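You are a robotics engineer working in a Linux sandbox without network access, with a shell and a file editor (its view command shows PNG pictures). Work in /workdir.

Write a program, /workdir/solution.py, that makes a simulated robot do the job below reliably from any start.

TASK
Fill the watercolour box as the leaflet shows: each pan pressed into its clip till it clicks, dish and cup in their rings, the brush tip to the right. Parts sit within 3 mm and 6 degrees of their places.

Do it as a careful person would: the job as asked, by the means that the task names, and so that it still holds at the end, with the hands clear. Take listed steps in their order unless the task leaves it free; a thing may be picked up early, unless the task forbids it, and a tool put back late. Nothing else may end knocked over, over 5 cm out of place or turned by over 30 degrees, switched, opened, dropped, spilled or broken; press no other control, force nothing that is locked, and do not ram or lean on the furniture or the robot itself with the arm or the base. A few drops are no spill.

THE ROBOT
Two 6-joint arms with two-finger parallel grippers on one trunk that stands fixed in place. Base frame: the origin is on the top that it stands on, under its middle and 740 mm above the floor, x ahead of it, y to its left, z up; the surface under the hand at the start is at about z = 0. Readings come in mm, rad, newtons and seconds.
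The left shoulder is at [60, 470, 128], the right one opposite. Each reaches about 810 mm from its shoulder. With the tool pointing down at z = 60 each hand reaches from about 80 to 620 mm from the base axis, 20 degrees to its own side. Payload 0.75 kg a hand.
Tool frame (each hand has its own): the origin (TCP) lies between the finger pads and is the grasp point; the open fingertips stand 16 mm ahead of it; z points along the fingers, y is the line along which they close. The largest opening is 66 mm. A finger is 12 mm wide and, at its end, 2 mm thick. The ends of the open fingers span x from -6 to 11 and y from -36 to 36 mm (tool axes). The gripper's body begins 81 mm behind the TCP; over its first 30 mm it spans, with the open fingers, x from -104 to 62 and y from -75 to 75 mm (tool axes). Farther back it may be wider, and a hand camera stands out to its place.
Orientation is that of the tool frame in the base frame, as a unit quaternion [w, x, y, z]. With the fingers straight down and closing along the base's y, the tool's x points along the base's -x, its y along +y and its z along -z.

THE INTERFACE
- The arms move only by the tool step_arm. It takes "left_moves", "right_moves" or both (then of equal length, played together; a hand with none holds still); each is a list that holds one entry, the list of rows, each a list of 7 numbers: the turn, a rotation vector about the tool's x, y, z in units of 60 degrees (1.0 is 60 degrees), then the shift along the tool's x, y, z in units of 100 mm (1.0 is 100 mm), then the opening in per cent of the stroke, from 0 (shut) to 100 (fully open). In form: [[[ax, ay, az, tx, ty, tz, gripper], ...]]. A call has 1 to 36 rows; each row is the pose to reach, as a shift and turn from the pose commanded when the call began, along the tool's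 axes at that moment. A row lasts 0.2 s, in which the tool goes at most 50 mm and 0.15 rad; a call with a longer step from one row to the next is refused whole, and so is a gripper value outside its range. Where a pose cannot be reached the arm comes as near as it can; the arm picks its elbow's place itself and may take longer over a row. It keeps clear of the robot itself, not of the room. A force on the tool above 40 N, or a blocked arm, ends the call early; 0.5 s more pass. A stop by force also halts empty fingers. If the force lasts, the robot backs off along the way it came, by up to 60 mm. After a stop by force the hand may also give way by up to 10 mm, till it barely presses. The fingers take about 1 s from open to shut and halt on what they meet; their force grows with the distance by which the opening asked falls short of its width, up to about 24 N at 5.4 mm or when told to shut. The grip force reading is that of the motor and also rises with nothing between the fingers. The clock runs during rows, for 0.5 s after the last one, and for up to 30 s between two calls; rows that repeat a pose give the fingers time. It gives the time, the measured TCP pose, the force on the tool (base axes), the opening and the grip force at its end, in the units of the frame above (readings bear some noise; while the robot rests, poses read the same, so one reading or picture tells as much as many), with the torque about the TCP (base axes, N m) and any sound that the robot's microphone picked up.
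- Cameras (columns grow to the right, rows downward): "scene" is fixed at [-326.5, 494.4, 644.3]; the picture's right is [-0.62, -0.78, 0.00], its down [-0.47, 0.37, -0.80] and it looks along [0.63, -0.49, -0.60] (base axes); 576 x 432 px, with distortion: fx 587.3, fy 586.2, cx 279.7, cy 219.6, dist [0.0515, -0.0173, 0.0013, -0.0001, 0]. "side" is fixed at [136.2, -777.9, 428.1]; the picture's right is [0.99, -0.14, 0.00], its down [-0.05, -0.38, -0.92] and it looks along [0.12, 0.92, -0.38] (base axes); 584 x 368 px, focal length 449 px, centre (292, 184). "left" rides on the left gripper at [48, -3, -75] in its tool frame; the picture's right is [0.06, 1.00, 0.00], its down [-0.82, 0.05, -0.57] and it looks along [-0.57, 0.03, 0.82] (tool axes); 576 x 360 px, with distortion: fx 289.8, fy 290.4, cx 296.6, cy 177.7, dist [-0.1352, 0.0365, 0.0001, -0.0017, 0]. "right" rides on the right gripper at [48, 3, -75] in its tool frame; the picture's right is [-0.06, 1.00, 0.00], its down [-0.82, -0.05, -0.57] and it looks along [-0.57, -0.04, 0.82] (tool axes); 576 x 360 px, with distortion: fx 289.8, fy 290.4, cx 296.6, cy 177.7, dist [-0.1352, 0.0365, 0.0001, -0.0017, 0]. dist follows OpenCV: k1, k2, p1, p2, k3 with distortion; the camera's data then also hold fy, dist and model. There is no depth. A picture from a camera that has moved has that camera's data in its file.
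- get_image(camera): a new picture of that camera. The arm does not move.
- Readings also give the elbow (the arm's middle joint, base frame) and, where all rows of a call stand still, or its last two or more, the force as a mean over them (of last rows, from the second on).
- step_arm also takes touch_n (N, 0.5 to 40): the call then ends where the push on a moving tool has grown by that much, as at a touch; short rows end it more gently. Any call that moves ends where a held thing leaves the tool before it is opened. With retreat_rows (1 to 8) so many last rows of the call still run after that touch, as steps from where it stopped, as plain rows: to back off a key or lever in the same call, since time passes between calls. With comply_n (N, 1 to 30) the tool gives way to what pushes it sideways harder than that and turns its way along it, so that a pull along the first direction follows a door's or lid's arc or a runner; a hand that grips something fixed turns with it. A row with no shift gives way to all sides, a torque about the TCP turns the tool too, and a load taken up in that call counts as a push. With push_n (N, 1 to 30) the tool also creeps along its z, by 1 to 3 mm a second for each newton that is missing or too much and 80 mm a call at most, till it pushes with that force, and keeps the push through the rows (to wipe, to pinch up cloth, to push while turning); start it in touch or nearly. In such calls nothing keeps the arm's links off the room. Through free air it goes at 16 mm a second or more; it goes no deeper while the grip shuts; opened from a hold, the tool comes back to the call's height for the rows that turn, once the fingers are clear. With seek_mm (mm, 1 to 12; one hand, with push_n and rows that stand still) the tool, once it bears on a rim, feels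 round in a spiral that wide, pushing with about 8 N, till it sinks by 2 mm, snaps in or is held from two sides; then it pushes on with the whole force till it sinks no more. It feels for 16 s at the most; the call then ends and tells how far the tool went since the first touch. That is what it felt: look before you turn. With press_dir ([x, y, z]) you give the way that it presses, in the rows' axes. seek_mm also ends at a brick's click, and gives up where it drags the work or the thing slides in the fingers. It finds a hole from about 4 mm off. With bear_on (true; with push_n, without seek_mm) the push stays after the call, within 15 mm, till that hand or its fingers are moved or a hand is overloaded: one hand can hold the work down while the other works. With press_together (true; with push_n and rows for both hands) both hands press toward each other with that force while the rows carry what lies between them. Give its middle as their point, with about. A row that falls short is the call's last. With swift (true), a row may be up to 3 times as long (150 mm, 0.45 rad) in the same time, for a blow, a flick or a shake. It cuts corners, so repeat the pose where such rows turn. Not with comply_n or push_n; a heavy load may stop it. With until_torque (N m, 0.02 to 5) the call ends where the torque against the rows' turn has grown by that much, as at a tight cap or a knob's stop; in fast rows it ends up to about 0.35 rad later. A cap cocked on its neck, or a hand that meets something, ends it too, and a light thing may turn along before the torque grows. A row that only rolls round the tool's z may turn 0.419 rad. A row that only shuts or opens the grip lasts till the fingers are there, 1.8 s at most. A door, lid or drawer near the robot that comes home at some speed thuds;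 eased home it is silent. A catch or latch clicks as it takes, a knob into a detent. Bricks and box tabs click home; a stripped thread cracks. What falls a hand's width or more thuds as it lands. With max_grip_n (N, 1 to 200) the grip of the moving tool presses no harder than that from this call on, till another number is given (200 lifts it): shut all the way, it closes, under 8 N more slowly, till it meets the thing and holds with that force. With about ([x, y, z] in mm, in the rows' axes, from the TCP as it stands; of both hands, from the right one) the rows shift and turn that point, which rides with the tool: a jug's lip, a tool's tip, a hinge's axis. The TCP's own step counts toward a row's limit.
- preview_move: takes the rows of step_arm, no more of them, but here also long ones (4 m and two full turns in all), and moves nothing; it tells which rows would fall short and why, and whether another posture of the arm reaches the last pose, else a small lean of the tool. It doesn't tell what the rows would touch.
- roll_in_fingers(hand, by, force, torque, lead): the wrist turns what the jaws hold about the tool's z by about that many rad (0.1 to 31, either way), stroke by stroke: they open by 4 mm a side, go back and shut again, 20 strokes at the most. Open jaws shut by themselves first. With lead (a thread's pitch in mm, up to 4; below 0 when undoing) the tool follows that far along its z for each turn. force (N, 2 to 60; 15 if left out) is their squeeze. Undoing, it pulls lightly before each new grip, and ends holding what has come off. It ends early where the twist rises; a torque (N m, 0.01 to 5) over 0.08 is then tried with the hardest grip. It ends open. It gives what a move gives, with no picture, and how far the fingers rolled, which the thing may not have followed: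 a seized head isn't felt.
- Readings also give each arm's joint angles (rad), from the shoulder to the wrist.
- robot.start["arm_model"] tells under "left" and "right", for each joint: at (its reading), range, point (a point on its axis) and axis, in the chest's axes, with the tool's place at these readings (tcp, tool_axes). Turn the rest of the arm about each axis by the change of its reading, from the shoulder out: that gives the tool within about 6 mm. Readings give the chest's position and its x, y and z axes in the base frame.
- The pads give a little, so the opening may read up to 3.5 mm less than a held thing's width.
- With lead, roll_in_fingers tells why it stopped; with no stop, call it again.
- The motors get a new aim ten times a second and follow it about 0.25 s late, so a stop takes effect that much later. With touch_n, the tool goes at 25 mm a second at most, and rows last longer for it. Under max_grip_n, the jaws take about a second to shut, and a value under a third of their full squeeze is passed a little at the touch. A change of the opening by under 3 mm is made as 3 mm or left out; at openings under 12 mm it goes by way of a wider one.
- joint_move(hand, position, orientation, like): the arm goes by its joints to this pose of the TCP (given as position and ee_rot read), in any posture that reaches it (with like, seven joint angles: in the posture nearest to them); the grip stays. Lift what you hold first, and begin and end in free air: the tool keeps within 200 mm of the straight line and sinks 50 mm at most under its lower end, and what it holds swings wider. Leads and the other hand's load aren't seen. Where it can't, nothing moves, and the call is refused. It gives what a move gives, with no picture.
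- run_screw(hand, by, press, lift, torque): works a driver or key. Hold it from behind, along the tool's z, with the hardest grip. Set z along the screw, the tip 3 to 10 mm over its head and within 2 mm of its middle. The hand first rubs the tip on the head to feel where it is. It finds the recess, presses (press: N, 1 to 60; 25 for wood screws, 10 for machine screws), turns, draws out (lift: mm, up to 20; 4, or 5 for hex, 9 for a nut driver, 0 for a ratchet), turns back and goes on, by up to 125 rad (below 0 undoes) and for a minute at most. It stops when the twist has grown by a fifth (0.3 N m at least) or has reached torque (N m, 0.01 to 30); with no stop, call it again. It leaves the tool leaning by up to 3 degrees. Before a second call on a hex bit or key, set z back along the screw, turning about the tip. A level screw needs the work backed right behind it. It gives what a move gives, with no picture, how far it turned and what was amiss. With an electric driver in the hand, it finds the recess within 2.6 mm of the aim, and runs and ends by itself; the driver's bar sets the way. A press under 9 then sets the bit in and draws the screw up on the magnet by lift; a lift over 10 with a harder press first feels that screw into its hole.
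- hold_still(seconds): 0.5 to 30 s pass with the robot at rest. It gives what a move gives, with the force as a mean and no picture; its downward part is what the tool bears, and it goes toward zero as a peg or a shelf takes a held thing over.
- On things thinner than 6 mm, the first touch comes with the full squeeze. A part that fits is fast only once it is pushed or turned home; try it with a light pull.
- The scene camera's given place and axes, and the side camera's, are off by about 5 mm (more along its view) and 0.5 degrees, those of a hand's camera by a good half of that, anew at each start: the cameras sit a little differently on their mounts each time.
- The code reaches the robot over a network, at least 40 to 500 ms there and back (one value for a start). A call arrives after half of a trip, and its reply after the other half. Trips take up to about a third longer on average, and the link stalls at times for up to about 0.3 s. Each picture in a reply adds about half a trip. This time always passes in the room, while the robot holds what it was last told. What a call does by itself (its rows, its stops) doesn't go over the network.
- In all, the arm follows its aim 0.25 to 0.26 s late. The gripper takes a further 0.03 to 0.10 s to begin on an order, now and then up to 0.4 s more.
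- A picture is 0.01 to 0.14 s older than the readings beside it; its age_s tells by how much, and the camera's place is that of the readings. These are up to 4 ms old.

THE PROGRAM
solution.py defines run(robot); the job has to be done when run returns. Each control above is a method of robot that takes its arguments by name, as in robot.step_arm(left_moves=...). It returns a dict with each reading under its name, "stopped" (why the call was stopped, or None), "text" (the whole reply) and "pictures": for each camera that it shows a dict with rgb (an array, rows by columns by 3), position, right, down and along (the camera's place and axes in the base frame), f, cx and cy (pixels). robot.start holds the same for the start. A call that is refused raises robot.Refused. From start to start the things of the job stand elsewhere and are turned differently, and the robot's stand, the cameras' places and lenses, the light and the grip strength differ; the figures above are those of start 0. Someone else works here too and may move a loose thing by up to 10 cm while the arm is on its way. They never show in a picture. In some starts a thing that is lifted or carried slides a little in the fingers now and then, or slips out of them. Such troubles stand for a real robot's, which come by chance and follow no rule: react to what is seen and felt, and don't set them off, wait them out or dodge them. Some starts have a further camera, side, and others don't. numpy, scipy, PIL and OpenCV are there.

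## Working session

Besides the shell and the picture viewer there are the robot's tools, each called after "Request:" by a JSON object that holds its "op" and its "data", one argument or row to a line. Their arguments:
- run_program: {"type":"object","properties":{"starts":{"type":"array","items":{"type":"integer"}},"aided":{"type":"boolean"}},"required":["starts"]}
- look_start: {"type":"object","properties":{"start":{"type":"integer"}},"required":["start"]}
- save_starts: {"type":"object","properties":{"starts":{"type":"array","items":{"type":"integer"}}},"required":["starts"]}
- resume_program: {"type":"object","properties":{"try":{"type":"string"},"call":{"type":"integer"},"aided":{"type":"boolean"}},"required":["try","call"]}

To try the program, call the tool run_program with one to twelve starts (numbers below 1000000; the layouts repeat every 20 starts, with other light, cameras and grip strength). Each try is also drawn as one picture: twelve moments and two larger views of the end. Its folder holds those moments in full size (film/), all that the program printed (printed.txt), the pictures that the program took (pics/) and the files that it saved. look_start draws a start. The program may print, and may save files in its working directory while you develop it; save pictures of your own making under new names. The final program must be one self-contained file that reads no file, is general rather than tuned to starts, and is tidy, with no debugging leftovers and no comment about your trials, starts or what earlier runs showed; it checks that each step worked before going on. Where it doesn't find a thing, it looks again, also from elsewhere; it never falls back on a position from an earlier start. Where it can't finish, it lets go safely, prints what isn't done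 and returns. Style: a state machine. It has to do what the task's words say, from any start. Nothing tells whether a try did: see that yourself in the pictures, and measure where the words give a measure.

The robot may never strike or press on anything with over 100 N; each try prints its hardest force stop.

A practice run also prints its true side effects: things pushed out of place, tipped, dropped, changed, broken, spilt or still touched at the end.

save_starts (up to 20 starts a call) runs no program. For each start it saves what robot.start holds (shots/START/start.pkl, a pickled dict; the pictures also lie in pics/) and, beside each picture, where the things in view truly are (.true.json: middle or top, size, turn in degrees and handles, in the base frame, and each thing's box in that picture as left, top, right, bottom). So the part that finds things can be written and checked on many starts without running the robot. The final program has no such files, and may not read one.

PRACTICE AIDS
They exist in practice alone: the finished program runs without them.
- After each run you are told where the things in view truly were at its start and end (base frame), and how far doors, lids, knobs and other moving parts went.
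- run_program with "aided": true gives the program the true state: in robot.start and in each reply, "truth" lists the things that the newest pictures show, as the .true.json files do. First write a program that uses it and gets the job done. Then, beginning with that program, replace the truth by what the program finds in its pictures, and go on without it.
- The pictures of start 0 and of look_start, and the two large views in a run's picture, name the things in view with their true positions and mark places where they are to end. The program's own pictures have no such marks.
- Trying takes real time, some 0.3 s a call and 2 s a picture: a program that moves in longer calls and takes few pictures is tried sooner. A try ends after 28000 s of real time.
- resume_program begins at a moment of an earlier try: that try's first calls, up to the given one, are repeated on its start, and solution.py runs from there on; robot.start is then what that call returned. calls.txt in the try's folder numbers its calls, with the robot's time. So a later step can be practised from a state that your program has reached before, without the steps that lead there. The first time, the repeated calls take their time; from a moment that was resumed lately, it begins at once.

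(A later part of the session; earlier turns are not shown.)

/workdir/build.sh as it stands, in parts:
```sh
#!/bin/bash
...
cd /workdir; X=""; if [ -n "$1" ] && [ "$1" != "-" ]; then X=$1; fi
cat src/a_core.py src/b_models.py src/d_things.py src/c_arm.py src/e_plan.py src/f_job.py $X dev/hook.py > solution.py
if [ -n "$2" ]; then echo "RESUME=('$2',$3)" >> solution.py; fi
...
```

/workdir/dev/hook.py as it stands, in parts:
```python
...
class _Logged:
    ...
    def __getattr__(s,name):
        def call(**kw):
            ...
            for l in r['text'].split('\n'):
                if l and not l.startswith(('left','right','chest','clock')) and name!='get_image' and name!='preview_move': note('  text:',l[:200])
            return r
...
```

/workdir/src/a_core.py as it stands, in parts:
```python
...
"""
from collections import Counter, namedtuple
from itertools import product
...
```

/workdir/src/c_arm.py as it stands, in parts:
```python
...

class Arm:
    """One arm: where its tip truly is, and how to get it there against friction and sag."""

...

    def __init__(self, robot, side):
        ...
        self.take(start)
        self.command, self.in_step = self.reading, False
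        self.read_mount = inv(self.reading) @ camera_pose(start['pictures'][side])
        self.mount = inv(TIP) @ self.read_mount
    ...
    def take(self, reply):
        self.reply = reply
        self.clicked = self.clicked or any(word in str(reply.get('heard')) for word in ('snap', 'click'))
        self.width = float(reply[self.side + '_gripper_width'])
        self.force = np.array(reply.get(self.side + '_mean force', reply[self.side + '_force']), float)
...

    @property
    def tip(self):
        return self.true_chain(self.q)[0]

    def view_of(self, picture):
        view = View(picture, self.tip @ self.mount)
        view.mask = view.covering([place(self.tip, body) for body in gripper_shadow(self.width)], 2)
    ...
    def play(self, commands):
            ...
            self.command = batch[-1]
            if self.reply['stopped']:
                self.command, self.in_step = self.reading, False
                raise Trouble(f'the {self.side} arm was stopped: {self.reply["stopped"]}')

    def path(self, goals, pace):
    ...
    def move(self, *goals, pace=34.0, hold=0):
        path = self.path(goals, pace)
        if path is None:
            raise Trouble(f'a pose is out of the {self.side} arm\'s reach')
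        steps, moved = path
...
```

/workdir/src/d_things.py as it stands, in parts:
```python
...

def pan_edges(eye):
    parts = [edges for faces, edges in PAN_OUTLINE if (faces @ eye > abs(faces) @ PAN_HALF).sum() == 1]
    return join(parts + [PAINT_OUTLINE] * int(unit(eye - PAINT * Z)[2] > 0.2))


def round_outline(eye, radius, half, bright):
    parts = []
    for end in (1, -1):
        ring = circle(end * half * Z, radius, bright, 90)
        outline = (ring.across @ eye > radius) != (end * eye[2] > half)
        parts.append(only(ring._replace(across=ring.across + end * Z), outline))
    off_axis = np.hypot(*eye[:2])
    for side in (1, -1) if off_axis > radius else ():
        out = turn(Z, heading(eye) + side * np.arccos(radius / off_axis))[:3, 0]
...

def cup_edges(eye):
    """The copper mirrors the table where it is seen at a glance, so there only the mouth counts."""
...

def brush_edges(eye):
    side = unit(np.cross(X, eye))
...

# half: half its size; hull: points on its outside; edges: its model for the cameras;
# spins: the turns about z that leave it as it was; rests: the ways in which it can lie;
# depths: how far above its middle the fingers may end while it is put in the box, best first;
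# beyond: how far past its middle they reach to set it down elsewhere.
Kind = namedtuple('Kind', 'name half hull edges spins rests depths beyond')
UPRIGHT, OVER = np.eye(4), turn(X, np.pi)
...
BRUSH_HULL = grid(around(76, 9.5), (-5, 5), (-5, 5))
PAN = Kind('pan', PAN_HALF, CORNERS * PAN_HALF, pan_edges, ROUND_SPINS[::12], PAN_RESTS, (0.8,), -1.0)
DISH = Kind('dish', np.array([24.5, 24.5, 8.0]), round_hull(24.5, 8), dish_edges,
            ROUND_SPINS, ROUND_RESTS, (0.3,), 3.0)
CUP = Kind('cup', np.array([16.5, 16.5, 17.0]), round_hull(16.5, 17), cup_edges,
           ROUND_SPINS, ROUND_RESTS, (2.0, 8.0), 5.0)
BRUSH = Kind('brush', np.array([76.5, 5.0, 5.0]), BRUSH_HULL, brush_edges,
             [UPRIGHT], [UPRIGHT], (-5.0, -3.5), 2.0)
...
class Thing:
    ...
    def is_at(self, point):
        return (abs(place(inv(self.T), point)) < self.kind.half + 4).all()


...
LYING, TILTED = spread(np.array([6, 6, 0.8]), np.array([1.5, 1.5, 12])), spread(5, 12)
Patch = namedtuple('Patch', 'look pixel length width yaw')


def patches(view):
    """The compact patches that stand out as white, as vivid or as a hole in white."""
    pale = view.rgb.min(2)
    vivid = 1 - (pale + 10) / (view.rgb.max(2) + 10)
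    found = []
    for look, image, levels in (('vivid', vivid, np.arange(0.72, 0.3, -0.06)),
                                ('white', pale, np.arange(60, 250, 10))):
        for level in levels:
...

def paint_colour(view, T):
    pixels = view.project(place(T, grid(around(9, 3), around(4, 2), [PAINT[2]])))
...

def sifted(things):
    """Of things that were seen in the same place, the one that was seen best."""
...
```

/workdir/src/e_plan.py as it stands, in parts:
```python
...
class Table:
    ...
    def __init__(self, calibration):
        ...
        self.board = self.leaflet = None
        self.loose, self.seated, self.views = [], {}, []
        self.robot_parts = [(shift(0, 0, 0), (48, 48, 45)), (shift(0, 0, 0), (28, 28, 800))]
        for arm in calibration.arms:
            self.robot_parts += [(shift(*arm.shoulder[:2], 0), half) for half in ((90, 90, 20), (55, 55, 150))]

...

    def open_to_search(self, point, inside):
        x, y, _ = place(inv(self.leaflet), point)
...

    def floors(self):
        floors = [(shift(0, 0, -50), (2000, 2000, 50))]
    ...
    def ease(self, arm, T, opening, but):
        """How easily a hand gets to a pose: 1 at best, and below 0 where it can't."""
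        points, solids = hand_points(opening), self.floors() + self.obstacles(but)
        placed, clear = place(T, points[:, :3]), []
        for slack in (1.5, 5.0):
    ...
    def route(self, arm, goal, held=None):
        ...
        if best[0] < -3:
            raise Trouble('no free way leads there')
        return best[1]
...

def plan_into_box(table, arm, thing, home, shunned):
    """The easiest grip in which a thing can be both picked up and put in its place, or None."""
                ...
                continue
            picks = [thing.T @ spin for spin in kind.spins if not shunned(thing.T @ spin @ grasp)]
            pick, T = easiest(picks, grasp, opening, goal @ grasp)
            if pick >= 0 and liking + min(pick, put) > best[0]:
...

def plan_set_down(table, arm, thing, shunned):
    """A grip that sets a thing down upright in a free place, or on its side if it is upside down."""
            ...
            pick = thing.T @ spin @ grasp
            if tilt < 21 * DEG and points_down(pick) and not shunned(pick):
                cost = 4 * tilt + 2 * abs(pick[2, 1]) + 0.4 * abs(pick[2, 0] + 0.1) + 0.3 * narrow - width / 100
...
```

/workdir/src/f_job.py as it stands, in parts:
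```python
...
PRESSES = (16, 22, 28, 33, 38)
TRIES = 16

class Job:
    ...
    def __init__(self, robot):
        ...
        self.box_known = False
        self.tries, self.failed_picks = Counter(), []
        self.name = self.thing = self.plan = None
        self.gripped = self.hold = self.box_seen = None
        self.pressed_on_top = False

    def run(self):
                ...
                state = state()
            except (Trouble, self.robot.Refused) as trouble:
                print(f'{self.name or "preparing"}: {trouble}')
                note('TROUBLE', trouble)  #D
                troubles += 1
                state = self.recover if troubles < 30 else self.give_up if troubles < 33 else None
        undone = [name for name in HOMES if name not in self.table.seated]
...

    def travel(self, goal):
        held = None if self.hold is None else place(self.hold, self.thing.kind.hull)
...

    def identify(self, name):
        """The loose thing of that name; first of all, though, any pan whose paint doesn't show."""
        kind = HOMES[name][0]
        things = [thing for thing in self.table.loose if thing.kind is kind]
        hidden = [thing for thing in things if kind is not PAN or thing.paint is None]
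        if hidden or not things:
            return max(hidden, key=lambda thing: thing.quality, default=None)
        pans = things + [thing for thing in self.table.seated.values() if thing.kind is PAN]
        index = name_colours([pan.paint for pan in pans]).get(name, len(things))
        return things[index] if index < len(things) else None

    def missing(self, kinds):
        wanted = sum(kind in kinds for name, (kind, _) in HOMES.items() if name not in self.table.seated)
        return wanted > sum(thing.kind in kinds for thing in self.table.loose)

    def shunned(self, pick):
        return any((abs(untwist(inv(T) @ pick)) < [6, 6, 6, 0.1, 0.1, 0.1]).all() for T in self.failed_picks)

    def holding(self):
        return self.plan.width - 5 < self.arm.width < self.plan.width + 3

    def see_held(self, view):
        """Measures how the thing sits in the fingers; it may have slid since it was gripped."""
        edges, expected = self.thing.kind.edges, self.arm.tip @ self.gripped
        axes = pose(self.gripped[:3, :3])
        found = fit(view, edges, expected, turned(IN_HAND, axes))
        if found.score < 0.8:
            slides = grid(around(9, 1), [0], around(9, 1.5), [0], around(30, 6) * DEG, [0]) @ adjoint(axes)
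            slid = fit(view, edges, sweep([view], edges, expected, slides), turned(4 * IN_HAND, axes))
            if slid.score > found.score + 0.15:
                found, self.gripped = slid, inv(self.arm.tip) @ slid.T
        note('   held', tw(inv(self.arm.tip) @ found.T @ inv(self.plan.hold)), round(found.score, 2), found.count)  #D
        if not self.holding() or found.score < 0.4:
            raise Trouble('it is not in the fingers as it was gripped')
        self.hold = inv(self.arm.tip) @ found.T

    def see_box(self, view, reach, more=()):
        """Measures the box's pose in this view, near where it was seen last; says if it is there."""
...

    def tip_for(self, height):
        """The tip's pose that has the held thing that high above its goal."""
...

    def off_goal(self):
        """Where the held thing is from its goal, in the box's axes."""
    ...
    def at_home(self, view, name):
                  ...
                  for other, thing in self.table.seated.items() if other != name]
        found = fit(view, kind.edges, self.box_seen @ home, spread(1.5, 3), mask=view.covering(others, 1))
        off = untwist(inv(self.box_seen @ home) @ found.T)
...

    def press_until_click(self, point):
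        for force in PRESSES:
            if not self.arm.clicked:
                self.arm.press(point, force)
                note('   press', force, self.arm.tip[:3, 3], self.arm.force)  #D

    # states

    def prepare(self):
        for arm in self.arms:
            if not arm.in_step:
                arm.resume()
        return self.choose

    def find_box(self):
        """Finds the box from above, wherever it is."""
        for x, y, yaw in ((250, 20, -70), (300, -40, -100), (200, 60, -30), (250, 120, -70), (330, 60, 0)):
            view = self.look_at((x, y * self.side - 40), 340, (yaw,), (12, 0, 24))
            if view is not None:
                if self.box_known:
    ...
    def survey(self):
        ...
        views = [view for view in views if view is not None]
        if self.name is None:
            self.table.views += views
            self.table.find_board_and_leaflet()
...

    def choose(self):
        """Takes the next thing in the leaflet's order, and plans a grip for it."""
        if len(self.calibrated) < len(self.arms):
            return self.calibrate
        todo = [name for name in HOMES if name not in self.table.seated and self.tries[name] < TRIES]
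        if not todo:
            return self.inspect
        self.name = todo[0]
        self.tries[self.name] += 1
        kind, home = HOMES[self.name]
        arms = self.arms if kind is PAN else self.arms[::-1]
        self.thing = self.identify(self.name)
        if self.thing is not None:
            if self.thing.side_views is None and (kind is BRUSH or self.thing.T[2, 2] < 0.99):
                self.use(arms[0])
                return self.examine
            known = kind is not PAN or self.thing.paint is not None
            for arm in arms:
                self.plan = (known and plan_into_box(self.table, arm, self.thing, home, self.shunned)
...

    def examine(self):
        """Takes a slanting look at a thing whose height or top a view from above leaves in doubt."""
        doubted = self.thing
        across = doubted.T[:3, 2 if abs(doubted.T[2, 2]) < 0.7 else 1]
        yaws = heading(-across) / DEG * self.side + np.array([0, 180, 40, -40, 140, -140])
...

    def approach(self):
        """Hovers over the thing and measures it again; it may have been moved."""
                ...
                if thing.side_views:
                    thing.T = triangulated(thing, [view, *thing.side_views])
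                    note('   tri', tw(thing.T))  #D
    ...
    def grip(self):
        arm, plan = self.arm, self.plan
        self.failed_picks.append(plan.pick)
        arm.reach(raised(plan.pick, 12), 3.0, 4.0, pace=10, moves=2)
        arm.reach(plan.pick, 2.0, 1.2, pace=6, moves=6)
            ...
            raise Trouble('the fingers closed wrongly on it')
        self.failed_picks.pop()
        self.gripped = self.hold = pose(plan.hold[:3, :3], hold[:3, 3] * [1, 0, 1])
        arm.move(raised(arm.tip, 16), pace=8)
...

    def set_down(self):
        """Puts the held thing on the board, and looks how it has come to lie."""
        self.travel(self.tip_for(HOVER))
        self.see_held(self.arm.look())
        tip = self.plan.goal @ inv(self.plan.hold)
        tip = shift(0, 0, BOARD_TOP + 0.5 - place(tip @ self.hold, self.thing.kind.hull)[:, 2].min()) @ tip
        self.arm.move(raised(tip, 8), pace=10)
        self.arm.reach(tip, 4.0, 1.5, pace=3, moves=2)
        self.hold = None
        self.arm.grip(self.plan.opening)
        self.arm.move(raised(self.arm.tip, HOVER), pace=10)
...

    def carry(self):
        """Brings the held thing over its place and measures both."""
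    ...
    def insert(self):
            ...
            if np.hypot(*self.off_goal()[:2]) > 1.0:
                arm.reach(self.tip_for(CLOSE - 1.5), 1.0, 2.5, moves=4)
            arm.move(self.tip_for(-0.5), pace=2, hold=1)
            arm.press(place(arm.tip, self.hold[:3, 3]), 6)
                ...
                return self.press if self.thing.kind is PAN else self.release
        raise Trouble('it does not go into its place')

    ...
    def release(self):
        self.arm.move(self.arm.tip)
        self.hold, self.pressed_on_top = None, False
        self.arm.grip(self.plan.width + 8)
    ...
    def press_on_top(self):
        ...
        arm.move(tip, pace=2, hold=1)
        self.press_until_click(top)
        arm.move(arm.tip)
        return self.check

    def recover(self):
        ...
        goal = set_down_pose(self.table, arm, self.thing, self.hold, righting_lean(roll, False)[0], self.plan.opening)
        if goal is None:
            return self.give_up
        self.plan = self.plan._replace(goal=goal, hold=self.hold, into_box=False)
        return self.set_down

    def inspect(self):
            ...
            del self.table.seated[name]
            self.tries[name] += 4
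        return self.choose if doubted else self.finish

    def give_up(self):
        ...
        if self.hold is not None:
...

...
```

View /workdir/tmp/a.png

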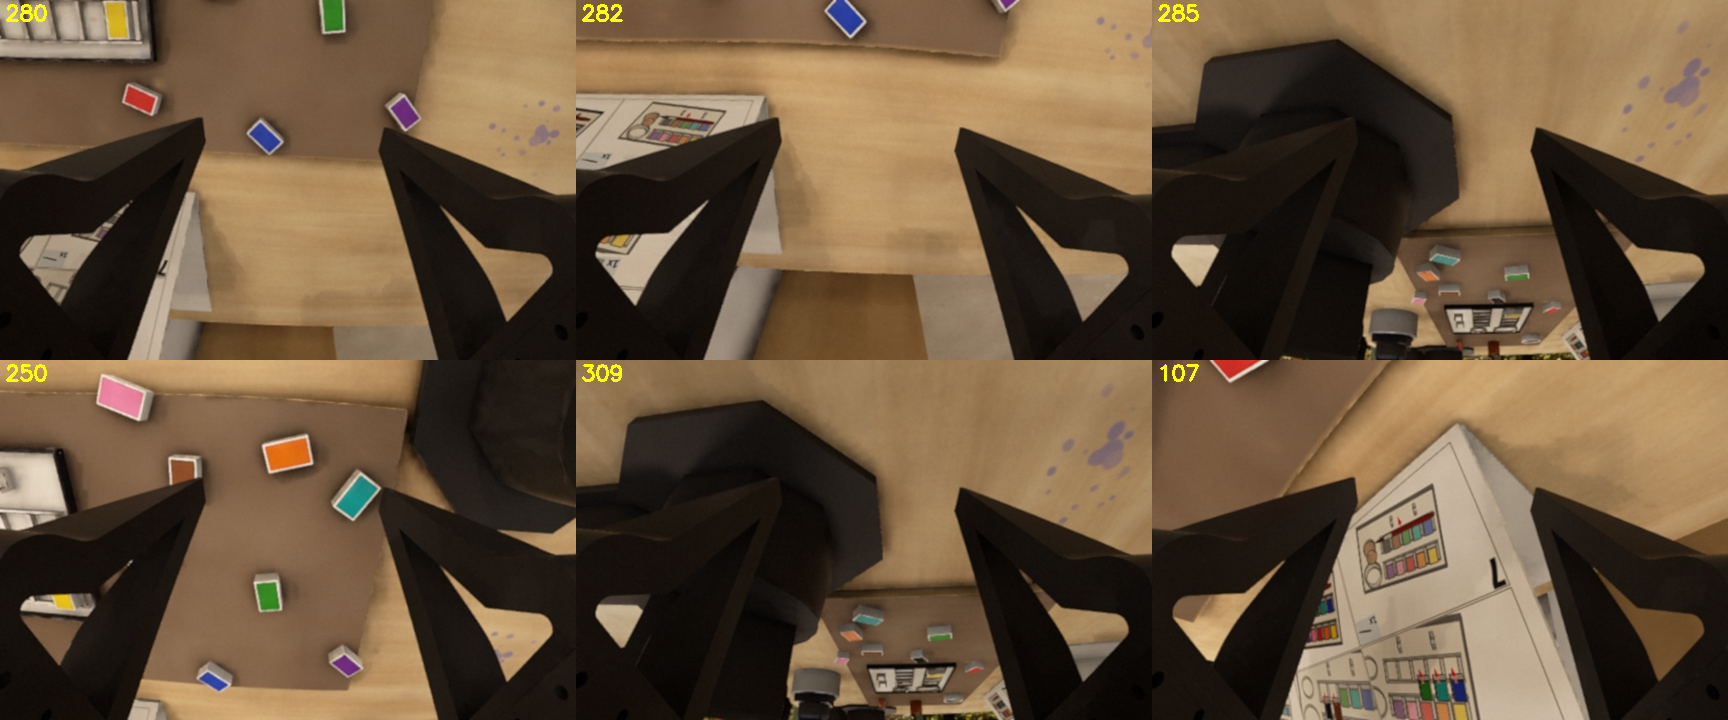

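```bash
cd /workdir && export OMP_NUM_THREADS=1 OPENBLAS_NUM_THREADS=1 && cat > tmp/ed.py <<'E'
def sub(f,a,b,n=1):
    f='/workdir/src/'+f; s=open(f).read(); assert s.count(a)>=1,(f,a); assert n==0 or s.count(a)==1,('many',f,a); open(f,'w').write(s.replace(a,b))
def between(f,a,b,new):
    f='/workdir/src/'+f; s=open(f).read(); i=s.index(a); k=s.index(b,i+1) if b else len(s); open(f,'w').write(s[:i]+new+s[k:])
A,B,C,D,E,F='a_core.py','b_models.py','c_arm.py','d_things.py','e_plan.py','f_job.py'
E
python3 - <<'EOF'
exec(open('tmp/ed.py').read())
between(D,'def pan_edges(eye):','def round_outline','''def pan_edges(eye):
    """The outline, and within it the paint or the creases around the bottom."""
    parts = []
    for faces, edges in PAN_OUTLINE:
        facing = (faces @ eye - abs(faces) @ PAN_HALF) / np.linalg.norm(eye)
        if (facing > 0).sum() == 1:
            parts.append(edges)
        elif facing.min() > 0.2 and faces[:, 2].min() < 0:
            parts.append(edges._replace(bright=0 * edges.bright))
    return join(parts + [PAINT_OUTLINE] * int(unit(eye - PAINT * Z)[2] > 0.2))


''')
between(D,'def cup_edges(eye):','def brush_edges','''def cup_outline(eye):
    return join(round_outline(eye, 16.4, 16.8, 1))


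def cup_edges(eye):
    """The copper mirrors the table where it is seen at a glance, so there only the mouth counts."""
    outline, facing = cup_outline(eye), unit(eye - 17 * Z)[2]
    if facing < 0.2:
        return outline
    wall = only(outline, (outline.points[:, 2] < 14) & (facing < 0.8))
    return join([circle(16.8 * Z, 15.4, 1, 90), wall])


''')
sub(D,'''# half: half its size; hull: points on its outside; edges: its model for the cameras;
# spins:''','''# half: half its size; hull: points on its outside; edges, on_white: its model, and that over the box;
# spins:''')
sub(D,"'name half hull edges spins rests depths beyond'","'name half hull edges on_white spins rests depths beyond'")
sub(D,"PAN = Kind('pan', PAN_HALF, CORNERS * PAN_HALF, pan_edges, ROUND_SPINS[::12], PAN_RESTS, (0.8,), -1.0)","PAN = Kind('pan', PAN_HALF, CORNERS * PAN_HALF, pan_edges, pan_edges,\n           ROUND_SPINS[::12], PAN_RESTS, (0.8,), -1.0)")
sub(D,"round_hull(24.5, 8), dish_edges,","round_hull(24.5, 8), dish_edges, dish_edges,")
sub(D,"round_hull(16.5, 17), cup_edges,","round_hull(16.5, 17), cup_edges, cup_outline,")
sub(D,"BRUSH_HULL, brush_edges,","BRUSH_HULL, brush_edges, brush_edges,")
sub(D,'''        return (abs(place(inv(self.T), point)) < self.kind.half + 4).all()
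''','''        """Whether a point lies within its footprint."""
        return (abs(place(inv(self.T), (*point[:2], self.middle[2]))) < self.kind.half + 4).all()
''')
sub(D,'''def patches(view):''','''def vividness(rgb):
    return 1 - (rgb.min(-1) + 10) / (rgb.max(-1) + 10)


def patches(view):''')
sub(D,'''    pale = view.rgb.min(2)
    vivid = 1 - (pale + 10) / (view.rgb.max(2) + 10)
    found = []
    for look, image, levels in (('vivid', vivid, np.arange(0.72, 0.3, -0.06)),
                                ('white', pale, np.arange(60, 250, 10))):''','''    found = []
    for look, image, levels in (('vivid', vividness(view.rgb), np.arange(0.72, 0.3, -0.06)),
                                ('white', view.rgb.min(2), np.arange(60, 250, 10))):''')
sub(D,"Patch = namedtuple(","DISC = np.concatenate([circle((0, 0, 0), r, 0, int(30 * r)).points for r in (0.2, 0.4, 0.6, 0.78)])\nPatch = namedtuple(")
between(D,'def paint_colour(view, T):','def sifted','''def end_seen(view, kind, T):
    """How squarely a thing's top (above 0) or bottom (below 0) faces the camera, and its colours."""
    eye = place(inv(T), view.eye)
    end = np.sign(eye[2]) * kind.half[2] * Z
    pixels = view.project(place(T, DISC * kind.half + end))
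    pixels = pixels[view.usable(pixels)]
    if abs(eye[2]) < kind.half[2] or len(pixels) < len(DISC) / 2:
        return 0.0, None
    return unit(eye - end)[2], view.sample(pixels[None])[0]


def right_way_up(view, kind, T):
    """From -1 to 1, whether the end in view looks as it should: painted or hollow on top, else plain."""
    facing, colours = end_seen(view, kind, T)
    if colours is None or kind not in (PAN, CUP):
        return 0.0
    if kind is PAN:
        colour = np.median(colours, axis=0)
        top = max(vividness(colour) - 0.33, 0.28 - colour.max() / view.white) / 0.08
    else:
        darkest, brightest = np.percentile(colours[:, 0] + 1, (8, 92))
        top = (0.65 - darkest / brightest) / 0.15
    return np.clip(top, -1, 1) * np.clip(facing / 0.2, -1, 1)


def explain(view, table, kind, poses):
    """The thing that fits the picture best from these poses, or None. Only a step can tilt it."""
    def rating(found):
        return merit(found) + 6 * found.T[2, 2] + 30 * right_way_up(view, kind, found.T)

    distance = np.linalg.norm(poses[0][:3, 3] - view.eye)
    reaches = (min(12, int(1500 / distance)), 4, 3, 2, 2)
    best = max((fit(view, kind.edges, T, turned(LYING, T), reaches) for T in poses), key=rating)
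    uneven = table.uneven(kind, best.T[:3, 3])
    if uneven and 0.35 < best.score < 0.88:
        tilt = np.arctan(BOARD_TOP / kind.half[0] / 1.5)
        starts = [pose((turn(spin[:3, 0], tilt) @ best.T)[:3, :3], best.T[:3, 3]) for spin in ROUND_SPINS[::4]]
        tilted = max((fit(view, kind.edges, T, TILTED, (4,) + reaches[1:]) for T in starts), key=rating)
        best = tilted if tilted.score > max(0.8, best.score + 0.1) else best
    whole = len(kind.edges(place(inv(best.T), view.eye)).points)
    if best.score < 0.68 or best.count < 0.4 * whole:
        return None
    T = settled(best.T, 7 * DEG if uneven else np.pi)
    facing, colours = end_seen(view, kind, T)
    paint = np.median(colours, axis=0) if kind is PAN and facing > 0.45 and T[2, 2] > 0.65 else None
    telling = 1 if kind is BRUSH else min(1, 0.3 + 2 * abs(facing))
    return Thing(kind, T, best.score, telling * merit(best) / whole / distance, paint)


def triangulated(table, thing, views):
    """A thing's pose from several views, which tell its height better than one does."""
    T, cov = thing.T, turned(spread(4, np.array([3, 3, 6])), thing.T)
    for view in views:
        found = fit(view, thing.kind.edges, T, cov, (8, 5, 3, 2, 2))
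        if found.score < 0.7:
            return thing.T
        T, cov = found.T, found.cov + spread(0.3, 0.2)
    return settled(T, 4 * DEG if table.uneven(thing.kind, T[:3, 3]) else np.pi)


def found_again(view, table, thing):
    """A thing near the pose that it had before, or None."""
    shifts = grid(around(12, 1.5), around(12, 1.5), (0,), (0,), (0,), around(8, 4) * DEG)
    T = sweep([view], thing.kind.edges, thing.T, shifts @ adjoint(pose(thing.T[:3, :3])), 2.0)
    again = explain(view, table, thing.kind, [T] + [T @ OVER] * int(right_way_up(view, thing.kind, T) < -0.3))
    if again is not None:
        again.quality = max(1.15 * again.quality, thing.quality * (again.score > 0.8))
    return again


def find_things(view, table, kinds, expected=(), inside=False):
    """The loose things in a view. White patches in the box count only where inside is set."""
    found = [thing for thing in (found_again(view, table, thing) for thing in expected) if thing]
    for patch in sorted(patches(view), key=lambda patch: patch.look == 'white'):
        point = view.on_level([patch.pixel], 22.0)[0]
        known = [thing for thing in found if thing.score > 0.9 and thing.T[2, 2] > 0.9]
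        if (table.open_to_search(point, inside or patch.look != 'white') and unit(view.eye - point)[2] > 0.55
                and not any(thing.is_at(point) for thing in known)):
            found += filter(None, (explain(view, table, kind, poses)
                                   for kind, poses in guesses(view, table, patch) if kind in kinds))
    return sifted(found)


''')
# arm
sub(C,'''class Arm:''','''class OutOfReach(Trouble):
    """The robot didn't let the hand go as far as it was told."""


class Arm:''')
sub(C,'''        self.clicked = self.clicked or any(word in str(reply.get('heard')) for word in ('snap', 'click'))
''','''        for sound in re.findall('snap|click|pop', str(reply.get('heard'))):
            self.clicked = sound != 'pop'
''')
sub(A,"from collections import","import re\nfrom collections import")
sub(C,'''            if self.reply['stopped']:
                self.command, self.in_step = self.reading, False
                raise Trouble(f'the {self.side} arm was stopped: {self.reply["stopped"]}')
''','''            if self.reply['stopped'] or 'out of reach' in self.reply['text']:
                self.command, self.in_step = self.reading, False
                if self.reply['stopped']:
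                    raise Trouble(f'the {self.side} arm was stopped: {self.reply["stopped"]}')
                raise OutOfReach(f'the {self.side} arm had to keep clear of the robot')
''')
sub(C,'''        path = self.path(goals, pace)
        if path is None:
            raise Trouble(f'a pose is out of the {self.side} arm\\'s reach')''','''        self.goal, path = goals[-1], self.path(goals, pace)
        if path is None:
            raise OutOfReach(f'a pose is out of reach for the {self.side} arm')''')
sub(C,"        self.command, self.in_step = self.reading, False\n        self.read_mount","        self.command, self.goal, self.in_step = self.reading, self.tip, False\n        self.read_mount")
# table
sub(E,"        self.loose, self.seated, self.views = [], {}, []\n","        self.loose, self.seated, self.views = [], {}, []\n        self.shunned_poses, self.shunned_spots = [], []\n")
sub(E,"((90, 90, 20), (55, 55, 150))","((90, 90, 20), (68, 68, 150))")
between(E,'    def open_to_search','    def floors','''    def uneven(self, kind, point):
        """Whether there is a step or another thing for a thing at that point to lean on."""
        reach = max(kind.half[:2]) + 5
        others = [thing for thing in self.loose if not thing.is_at(point)]
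        return (self.in_box(point)
                or any(self.ground(spot) != self.ground(point) for spot in circle(point, reach, 0, 12).points)
                or any(distances(point, [(thing.T, thing.kind.half)]) < reach - 4 for thing in others))

    def open_to_search(self, point, inside):
        x, y, _ = place(inv(self.leaflet), point)
        taken = self.shunned_spots + [place(self.box, HOMES[name][1][:3, 3]) for name in self.seated]
        return (all(np.hypot(*(spot - point)[:2]) > 7 for spot in taken) and (inside or not self.in_box(point))
                and (x < -5 or abs(y) > LEAFLET_HALF[0] + 5) and distances(point, self.robot_parts) > 0
                and -60 < point[0] < 620 and abs(point[1]) < 620)

''')
sub(E,'''        points, solids = hand_points(opening), self.floors() + self.obstacles(but)
''','''        if any((abs(untwist(inv(bad) @ T)) < [25, 25, 35, 0.2, 0.2, 0.2]).all() for bad in self.shunned_poses):
            return -1.0
        points, solids = hand_points(opening), self.floors() + self.obstacles(but)
''')
sub(E,"            raise Trouble('no free way leads there')","            arm.goal = goal\n            raise OutOfReach('no free way leads there')")
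sub(E,"def plan_into_box(table, arm, thing, home, shunned):","def plan_into_box(table, arm, thing, home):")
sub(E,'''            picks = [thing.T @ spin for spin in kind.spins if not shunned(thing.T @ spin @ grasp)]
            pick, T = easiest(picks, grasp, opening, goal @ grasp)''','''            pick, T = easiest([thing.T @ spin for spin in kind.spins], grasp, opening, goal @ grasp)''')
sub(E,"def plan_set_down(table, arm, thing, shunned):","def plan_set_down(table, arm, thing):")
sub(E," and not shunned(pick):",":")
# job
sub(F,"        self.tries, self.failed_picks = Counter(), []\n","        self.tries, self.rounds = Counter(), 0\n")
sub(F,"        self.gripped = self.hold = self.box_seen = None\n","        self.hold = self.box_seen = None\n")
sub(F,'''            except (Trouble, self.robot.Refused) as trouble:
''','''            except (Trouble, self.robot.Refused, np.linalg.LinAlgError) as trouble:
''')
sub(F,'''                troubles += 1
''','''                if isinstance(trouble, OutOfReach) or state == self.grip:
                    self.table.shunned_poses.append(self.arm.goal)
                troubles += 1
''')
between(F,'    def identify(self, name):','    def missing','''    def identify(self, name):
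        """The loose thing of that name, or else a pan whose paint doesn't show."""
        things = [thing for thing in self.table.loose if thing.kind is HOMES[name][0]]
        painted = [thing for thing in things if thing.paint is not None]
        if painted:
            pans = painted + [thing for thing in self.table.seated.values() if thing.kind is PAN]
            index = name_colours([pan.paint for pan in pans]).get(name, len(pans))
            if index < len(painted):
                return painted[index]
        return max((thing for thing in things if thing.paint is None), key=lambda t: t.quality, default=None)

''')
between(F,'    def missing','    def see_box','''    def missing(self, kinds):
        """Whether there are fewer loose things of these kinds than empty places for them."""
        wanted = sum(kind in kinds for name, (kind, _) in HOMES.items() if name not in self.table.seated)
        return (wanted > sum(thing.kind in kinds for thing in self.table.loose)
                or self.name is not None and self.identify(self.name) is None)

    def holding(self):
        return self.plan.width - 5 < self.arm.width < self.plan.width + 3

    def see_held(self, view):
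        """Measures how the thing sits in the fingers; it may have slid since it was last seen."""
        edges, expected = self.thing.kind.on_white, self.arm.tip @ self.hold
        axes = pose(self.hold[:3, :3])
        found = fit(view, edges, expected, turned(IN_HAND, axes))
        if found.score < 0.8:
            slides = grid(around(9, 1), [0], around(9, 1.5), [0], around(30, 6) * DEG, [0]) @ adjoint(axes)
            slid = fit(view, edges, sweep([view], edges, expected, slides), turned(4 * IN_HAND, axes))
            found = slid if slid.score > found.score + 0.15 else found
        note('   held', tw(inv(self.arm.tip) @ found.T @ inv(self.plan.hold)), round(found.score, 2), found.count)  #D
        if not self.holding() or found.score < 0.4:
            raise Trouble('it is not in the fingers as it was gripped')
        self.hold = inv(self.arm.tip) @ found.T

''')
sub(F,"found = fit(view, kind.edges, self.box_seen @ home,","found = fit(view, kind.on_white, self.box_seen @ home,")
between(F,'    def tip_for','    def off_goal','''    def tip_for(self, *offset):
        """The tip's pose that has the held thing that far from its place, in the box's axes."""
        return self.box_seen @ shift(*offset) @ self.plan.goal @ inv(self.hold)

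''')
between(F,'    def press_until_click','    # states','''    def press_until_click(self, point):
        """Presses harder and harder; it ends early if the hand sinks further than a clip would let it."""
        lowest = self.arm.tip[2, 3] - 3.5
        for force in PRESSES:
            if not self.arm.clicked and self.arm.tip[2, 3] > lowest:
                self.arm.press(point, force)
                note('   press', force, self.arm.tip[:3, 3], self.arm.force)  #D

    def lower_and_let_go(self):
        """Lowers the held thing onto what is under it, and draws back."""
        arm = self.arm
        hull, self.hold = place(arm.tip @ self.hold, self.thing.kind.hull), None
        gap = distances(hull, self.table.floors() + self.table.obstacles()).min()
        arm.move(shift(0, 0, min(0, 8 - gap)) @ arm.tip, pace=10)
        arm.move(shift(0, 0, 0.5 + hull[:, 2].min() - gap - self.lowest(hull)) @ arm.tip, pace=3, hold=1)
        arm.grip(self.plan.opening)
        arm.move(raised(arm.tip, HOVER), pace=10)

''')
EOF
```

```text
(no output)
```

```bash
cd /workdir && export OMP_NUM_THREADS=1 OPENBLAS_NUM_THREADS=1 && python3 - <<'EOF'
exec(open('tmp/ed.py').read())
sub(F,"        self.hold = self.box_seen = None\n","        self.gripped = self.hold = self.box_seen = None\n")
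between(F,'    def see_held','        found = fit(view, edges, expected, turned(IN_HAND','''    def see_held(self, view):
        """Measures how the thing sits in the fingers; it may have slid since it was gripped."""
        edges, expected = self.thing.kind.on_white, self.arm.tip @ self.gripped
        axes = pose(self.gripped[:3, :3])
''')
sub(F,"            found = slid if slid.score > found.score + 0.15 else found\n","            if slid.score > found.score + 0.15:\n                found, self.gripped = slid, inv(self.arm.tip) @ slid.T\n")
between(F,'    def lower_and_let_go','    # states','''    def lower_and_let_go(self):
        """Lowers the held thing onto what is under it, lets go and draws back."""
        arm, solids = self.arm, self.table.floors() + self.table.obstacles()
        hull = place(arm.tip @ self.hold, self.thing.kind.hull)
        gap = next(gap for gap in np.arange(0, 900, 0.5) if distances(hull - gap * Z, solids).min() < 0.8)
        low = shift(0, 0, -gap) @ arm.tip
        arm.move(raised(low, 8), pace=10)
        arm.move(low, pace=2, hold=1)
        self.hold = None
        arm.grip(self.plan.opening)
        arm.move(raised(arm.tip, HOVER), pace=10)

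''')
sub(E,"        self.shunned_poses, self.shunned_spots = [], []\n","        self.shunned = []\n")
sub(E,"self.shunned_poses","self.shunned")
sub(E,"taken = self.shunned_spots + [place","taken = [place")
sub(F,"self.table.shunned_poses","self.table.shunned")
sub(F,"        self.tries, self.rounds = Counter(), 0\n","        self.tries, self.passed_over, self.second_round = Counter(), [], False\n")
sub(F,'''    def identify(self, name):
        """The loose thing of that name, or else a pan whose paint doesn't show."""
        things = [thing for thing in self.table.loose if thing.kind is HOMES[name][0]]
''','''    def candidates(self, kinds):
        return [thing for thing in self.table.loose
                if thing.kind in kinds and not any(thing.is_at(spot) for spot in self.passed_over)]

    def identify(self, name):
        """The loose thing of that name, or else a pan whose paint doesn't show."""
        things = self.candidates([HOMES[name][0]])
''')
sub(F,'''        return (wanted > sum(thing.kind in kinds for thing in self.table.loose)
                or self.name is not None and self.identify(self.name) is None)
''','''        return self.identify(self.name) is None if self.name else wanted > len(self.candidates(kinds))
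''')
sub(F,'''        """Whether there are fewer loose things of these kinds than empty places for them."""''','''        """Whether the thing in turn is still to be found; at the outset, any of these kinds."""''')
sub(F,"        if self.name is None:\n            self.table.views","        if self.name is None or self.table.board is None:\n            self.table.views")
sub(F,'''    def travel(self, goal):''','''    @property
    def handy_arms(self):
        """Both arms, first that on the side where the thing in turn belongs."""
        return self.arms if HOMES[self.name][0] is PAN else self.arms[::-1]

    def travel(self, goal):''')
between(F,'    def choose(self):','    def examine(self):','''    def choose(self):
        """Takes the next thing in the leaflet's order."""
        if len(self.calibrated) < len(self.arms):
            return self.calibrate
        todo = [name for name in HOMES if name not in self.table.seated and self.tries[name] < TRIES]
        if not todo:
            return self.inspect
        self.name = todo[0]
        self.thing = thing = self.identify(self.name)
        self.tries[self.name] += 1 if thing else TRIES // 5
        if thing is None:
            self.use(self.handy_arms[0])
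            return self.survey
        plain = (thing.kind is not BRUSH and thing.known and thing.T[2, 2] > 0.99
                 and not self.table.uneven(thing.kind, thing.middle))
        return self.plan_grip if plain or thing.side_views is not None else self.examine

''')
sub(D,'''    @property
    def hull(self):''','''    @property
    def known(self):
        return self.kind is not PAN or self.paint is not None

    @property
    def hull(self):''')
sub(F,'''        doubted = self.thing
''','''        self.use(self.handy_arms[0])
        doubted = self.thing
''')
sub(F,'''    def approach(self):''','''    def plan_grip(self):
        """Plans the way into the box; failing that, a way to lay the thing down more handily."""
        thing, home = self.thing, HOMES[self.name][1]
        for arm in self.handy_arms:
            self.plan = (thing.known and plan_into_box(self.table, arm, thing, home)
                         or plan_set_down(self.table, arm, thing))
            if self.plan is not None:
                note('   plan', arm.side, tw(thing.T), 'pick', self.plan.pick[:3, 2], 'hold', tw(self.plan.hold), self.plan.opening, tw(self.plan.goal), self.plan.into_box)  #D
                self.use(arm)
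                return self.approach
        if not self.table.shunned:
            print(f'{self.name}: there is no way to grip it where it lies')
            self.passed_over.append(thing.middle)
        self.table.shunned = []
        return self.choose

    def approach(self):''')
sub(F,"triangulated(thing, [view","triangulated(self.table, thing, [view")
sub(F,"        self.failed_picks.append(plan.pick)\n","")
sub(F,"        self.failed_picks.pop()\n","")
between(F,'    def set_down(self):','    def carry(self):','''    def set_down(self):
        """Puts the held thing on the board, and looks how it has come to lie."""
        self.travel(raised(self.plan.goal @ inv(self.plan.hold), HOVER))
        if not self.holding():
            raise Trouble('it has left the fingers')
        self.lower_and_let_go()
        self.notice(self.look_at(self.plan.goal[:3, 3], 190))
        return self.choose

''')
sub(F,"self.travel(self.tip_for(HOVER))","self.travel(self.tip_for(0, 0, HOVER))")
sub(F,'''        arm = self.arm
        for _ in range(4):
            arm.reach(self.tip_for(CLOSE),''','''        arm, aim = self.arm, np.zeros(2)
        for _ in range(5):
            arm.reach(self.tip_for(0, 0, CLOSE),''')
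sub(F,"self.tip_for(CLOSE - 1.5)","self.tip_for(0, 0, CLOSE - 1.5)")
sub(F,"self.tip_for(-0.5)","self.tip_for(*aim, -0.5)")
sub(F,'''        raise Trouble('it does not go into its place')''','''            aim = np.clip(aim - 0.5 * off[:2], -1.5, 1.5)
        raise Trouble('it does not go into its place')''')
sub(F,'''        self.arm.move(self.arm.tip)
        self.hold, self.pressed_on_top''','''        """Lets go; a pan is kept pressed meanwhile, or the fingers would pull it out of its clip."""
        self.arm.press(place(self.arm.tip, self.hold[:3, 3]), 9 if self.thing.kind is PAN else 0)
        self.hold, self.pressed_on_top''')
sub(F,"        self.press_until_click(top)\n        arm.move(arm.tip)\n","        self.press_until_click(top)\n")
sub(F,'''        if goal is None:
            return self.give_up
        self.plan = self.plan._replace''','''        if goal is None:
            self.lower_and_let_go()
            return self.recover
        self.plan = self.plan._replace''')
sub(F,'''            self.tries[name] += 4
        return self.choose if doubted else self.finish
''','''            self.tries[name] += TRIES // 4
        if len(self.table.seated) < len(HOMES) and not (doubted or self.second_round):
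            self.tries, self.passed_over, self.second_round = Counter(), [], True
            return self.choose
        return self.choose if doubted else self.finish
''')
between(F,'    def give_up(self):','    def finish','''    def give_up(self):
        if self.hold is not None:
            self.lower_and_let_go()
        return self.finish

''')
sub(F,"TRIES = 16","TRIES = 20")
EOF
sed -i "s/if l and not l.startswith(('left','right','chest','clock'))/if l and not l.startswith(('left_','right_','left joints','right joints','chest','clock','stops so'))/" dev/hook.py
./build.sh && cat tmp/d1.py
```

```text
exec(open('tmp/lib.py').read())
C,arms,V,truth=load('006_start13'); tb=Table(C); tb.views=[v for v in V if 11<=v.i<=27 or 52<=v.i<=70]
t=time.time(); tb.find_board_and_leaflet(); print(time.time()-t,tw(tb.board),tw(tb.leaflet),tw(C.box))
for t in truth: print(t['name'],t['centre'],t['yaw'],t['tilt'])
for v in V:
    if v.i<23 or 44<v.i<64: continue
    t=time.time(); F=find_things(v,tb,[PAN,DISH,CUP,BRUSH]); print('--',v.i,round(time.time()-t,2),len(patches(v)))
    for f in F: print('  ',f.kind.name,f.middle,f.T[:3,2],round(heading(f.T[:3,0])/DEG),round(f.fit.score,2),f.fit.count,f.paint)
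```

```bash
cd /workdir && ls && wc -l src/*.py dev/hook.py && cat build.sh && ls runs tmp
```

```text
build.sh
dev
pics
runs
shots
solution.py
src
src_old
src_old2
start0
tmp
  303 src/a_core.py
  121 src/b_models.py
  304 src/c_arm.py
  324 src/d_things.py
  238 src/e_plan.py
  476 src/f_job.py
   58 dev/hook.py
 1824 total
#!/bin/bash
# build.sh [extra.py|-] [run ncalls]
cd /workdir; X=""; if [ -n "$1" ] && [ "$1" != "-" ]; then X=$1; fi
cat src/a_core.py src/b_models.py src/d_things.py src/c_arm.py src/e_plan.py src/f_job.py $X dev/hook.py > solution.py
if [ -n "$2" ]; then echo "RESUME=('$2',$3)" >> solution.py; fi
python3 -c "import solution"
runs:
002_start11
003_start11
004_start0
004_start12
004_start4
004_start5
005_start11
006_start13
007_start0
008_start0
012_start0
013_start14
013_start4
013_start6

tmp:
O12.pkl
V.pkl
V2.pkl
a.png
b.png
col.py
cols.pkl
crop.py
d1.py
d2.py
d3.py
dbg.sh
ed.py
f1.py
f2.py
g1.py
g2.py
h1.py
j1.py
j2.py
j3.py
l1.py
lf.py
lib.py
m.png
mont.py
p1.py
p2.py
p3.py
plot.py
poses.pkl
r1.png
r2.png
r3.png
r5.png
r6.png
show.py
show2.py
t1.py
t2.py
t3.py
t4.py
t5.py
t6.py
t7.py
t8.py
u032.png
u034.png
v006.pkl
```

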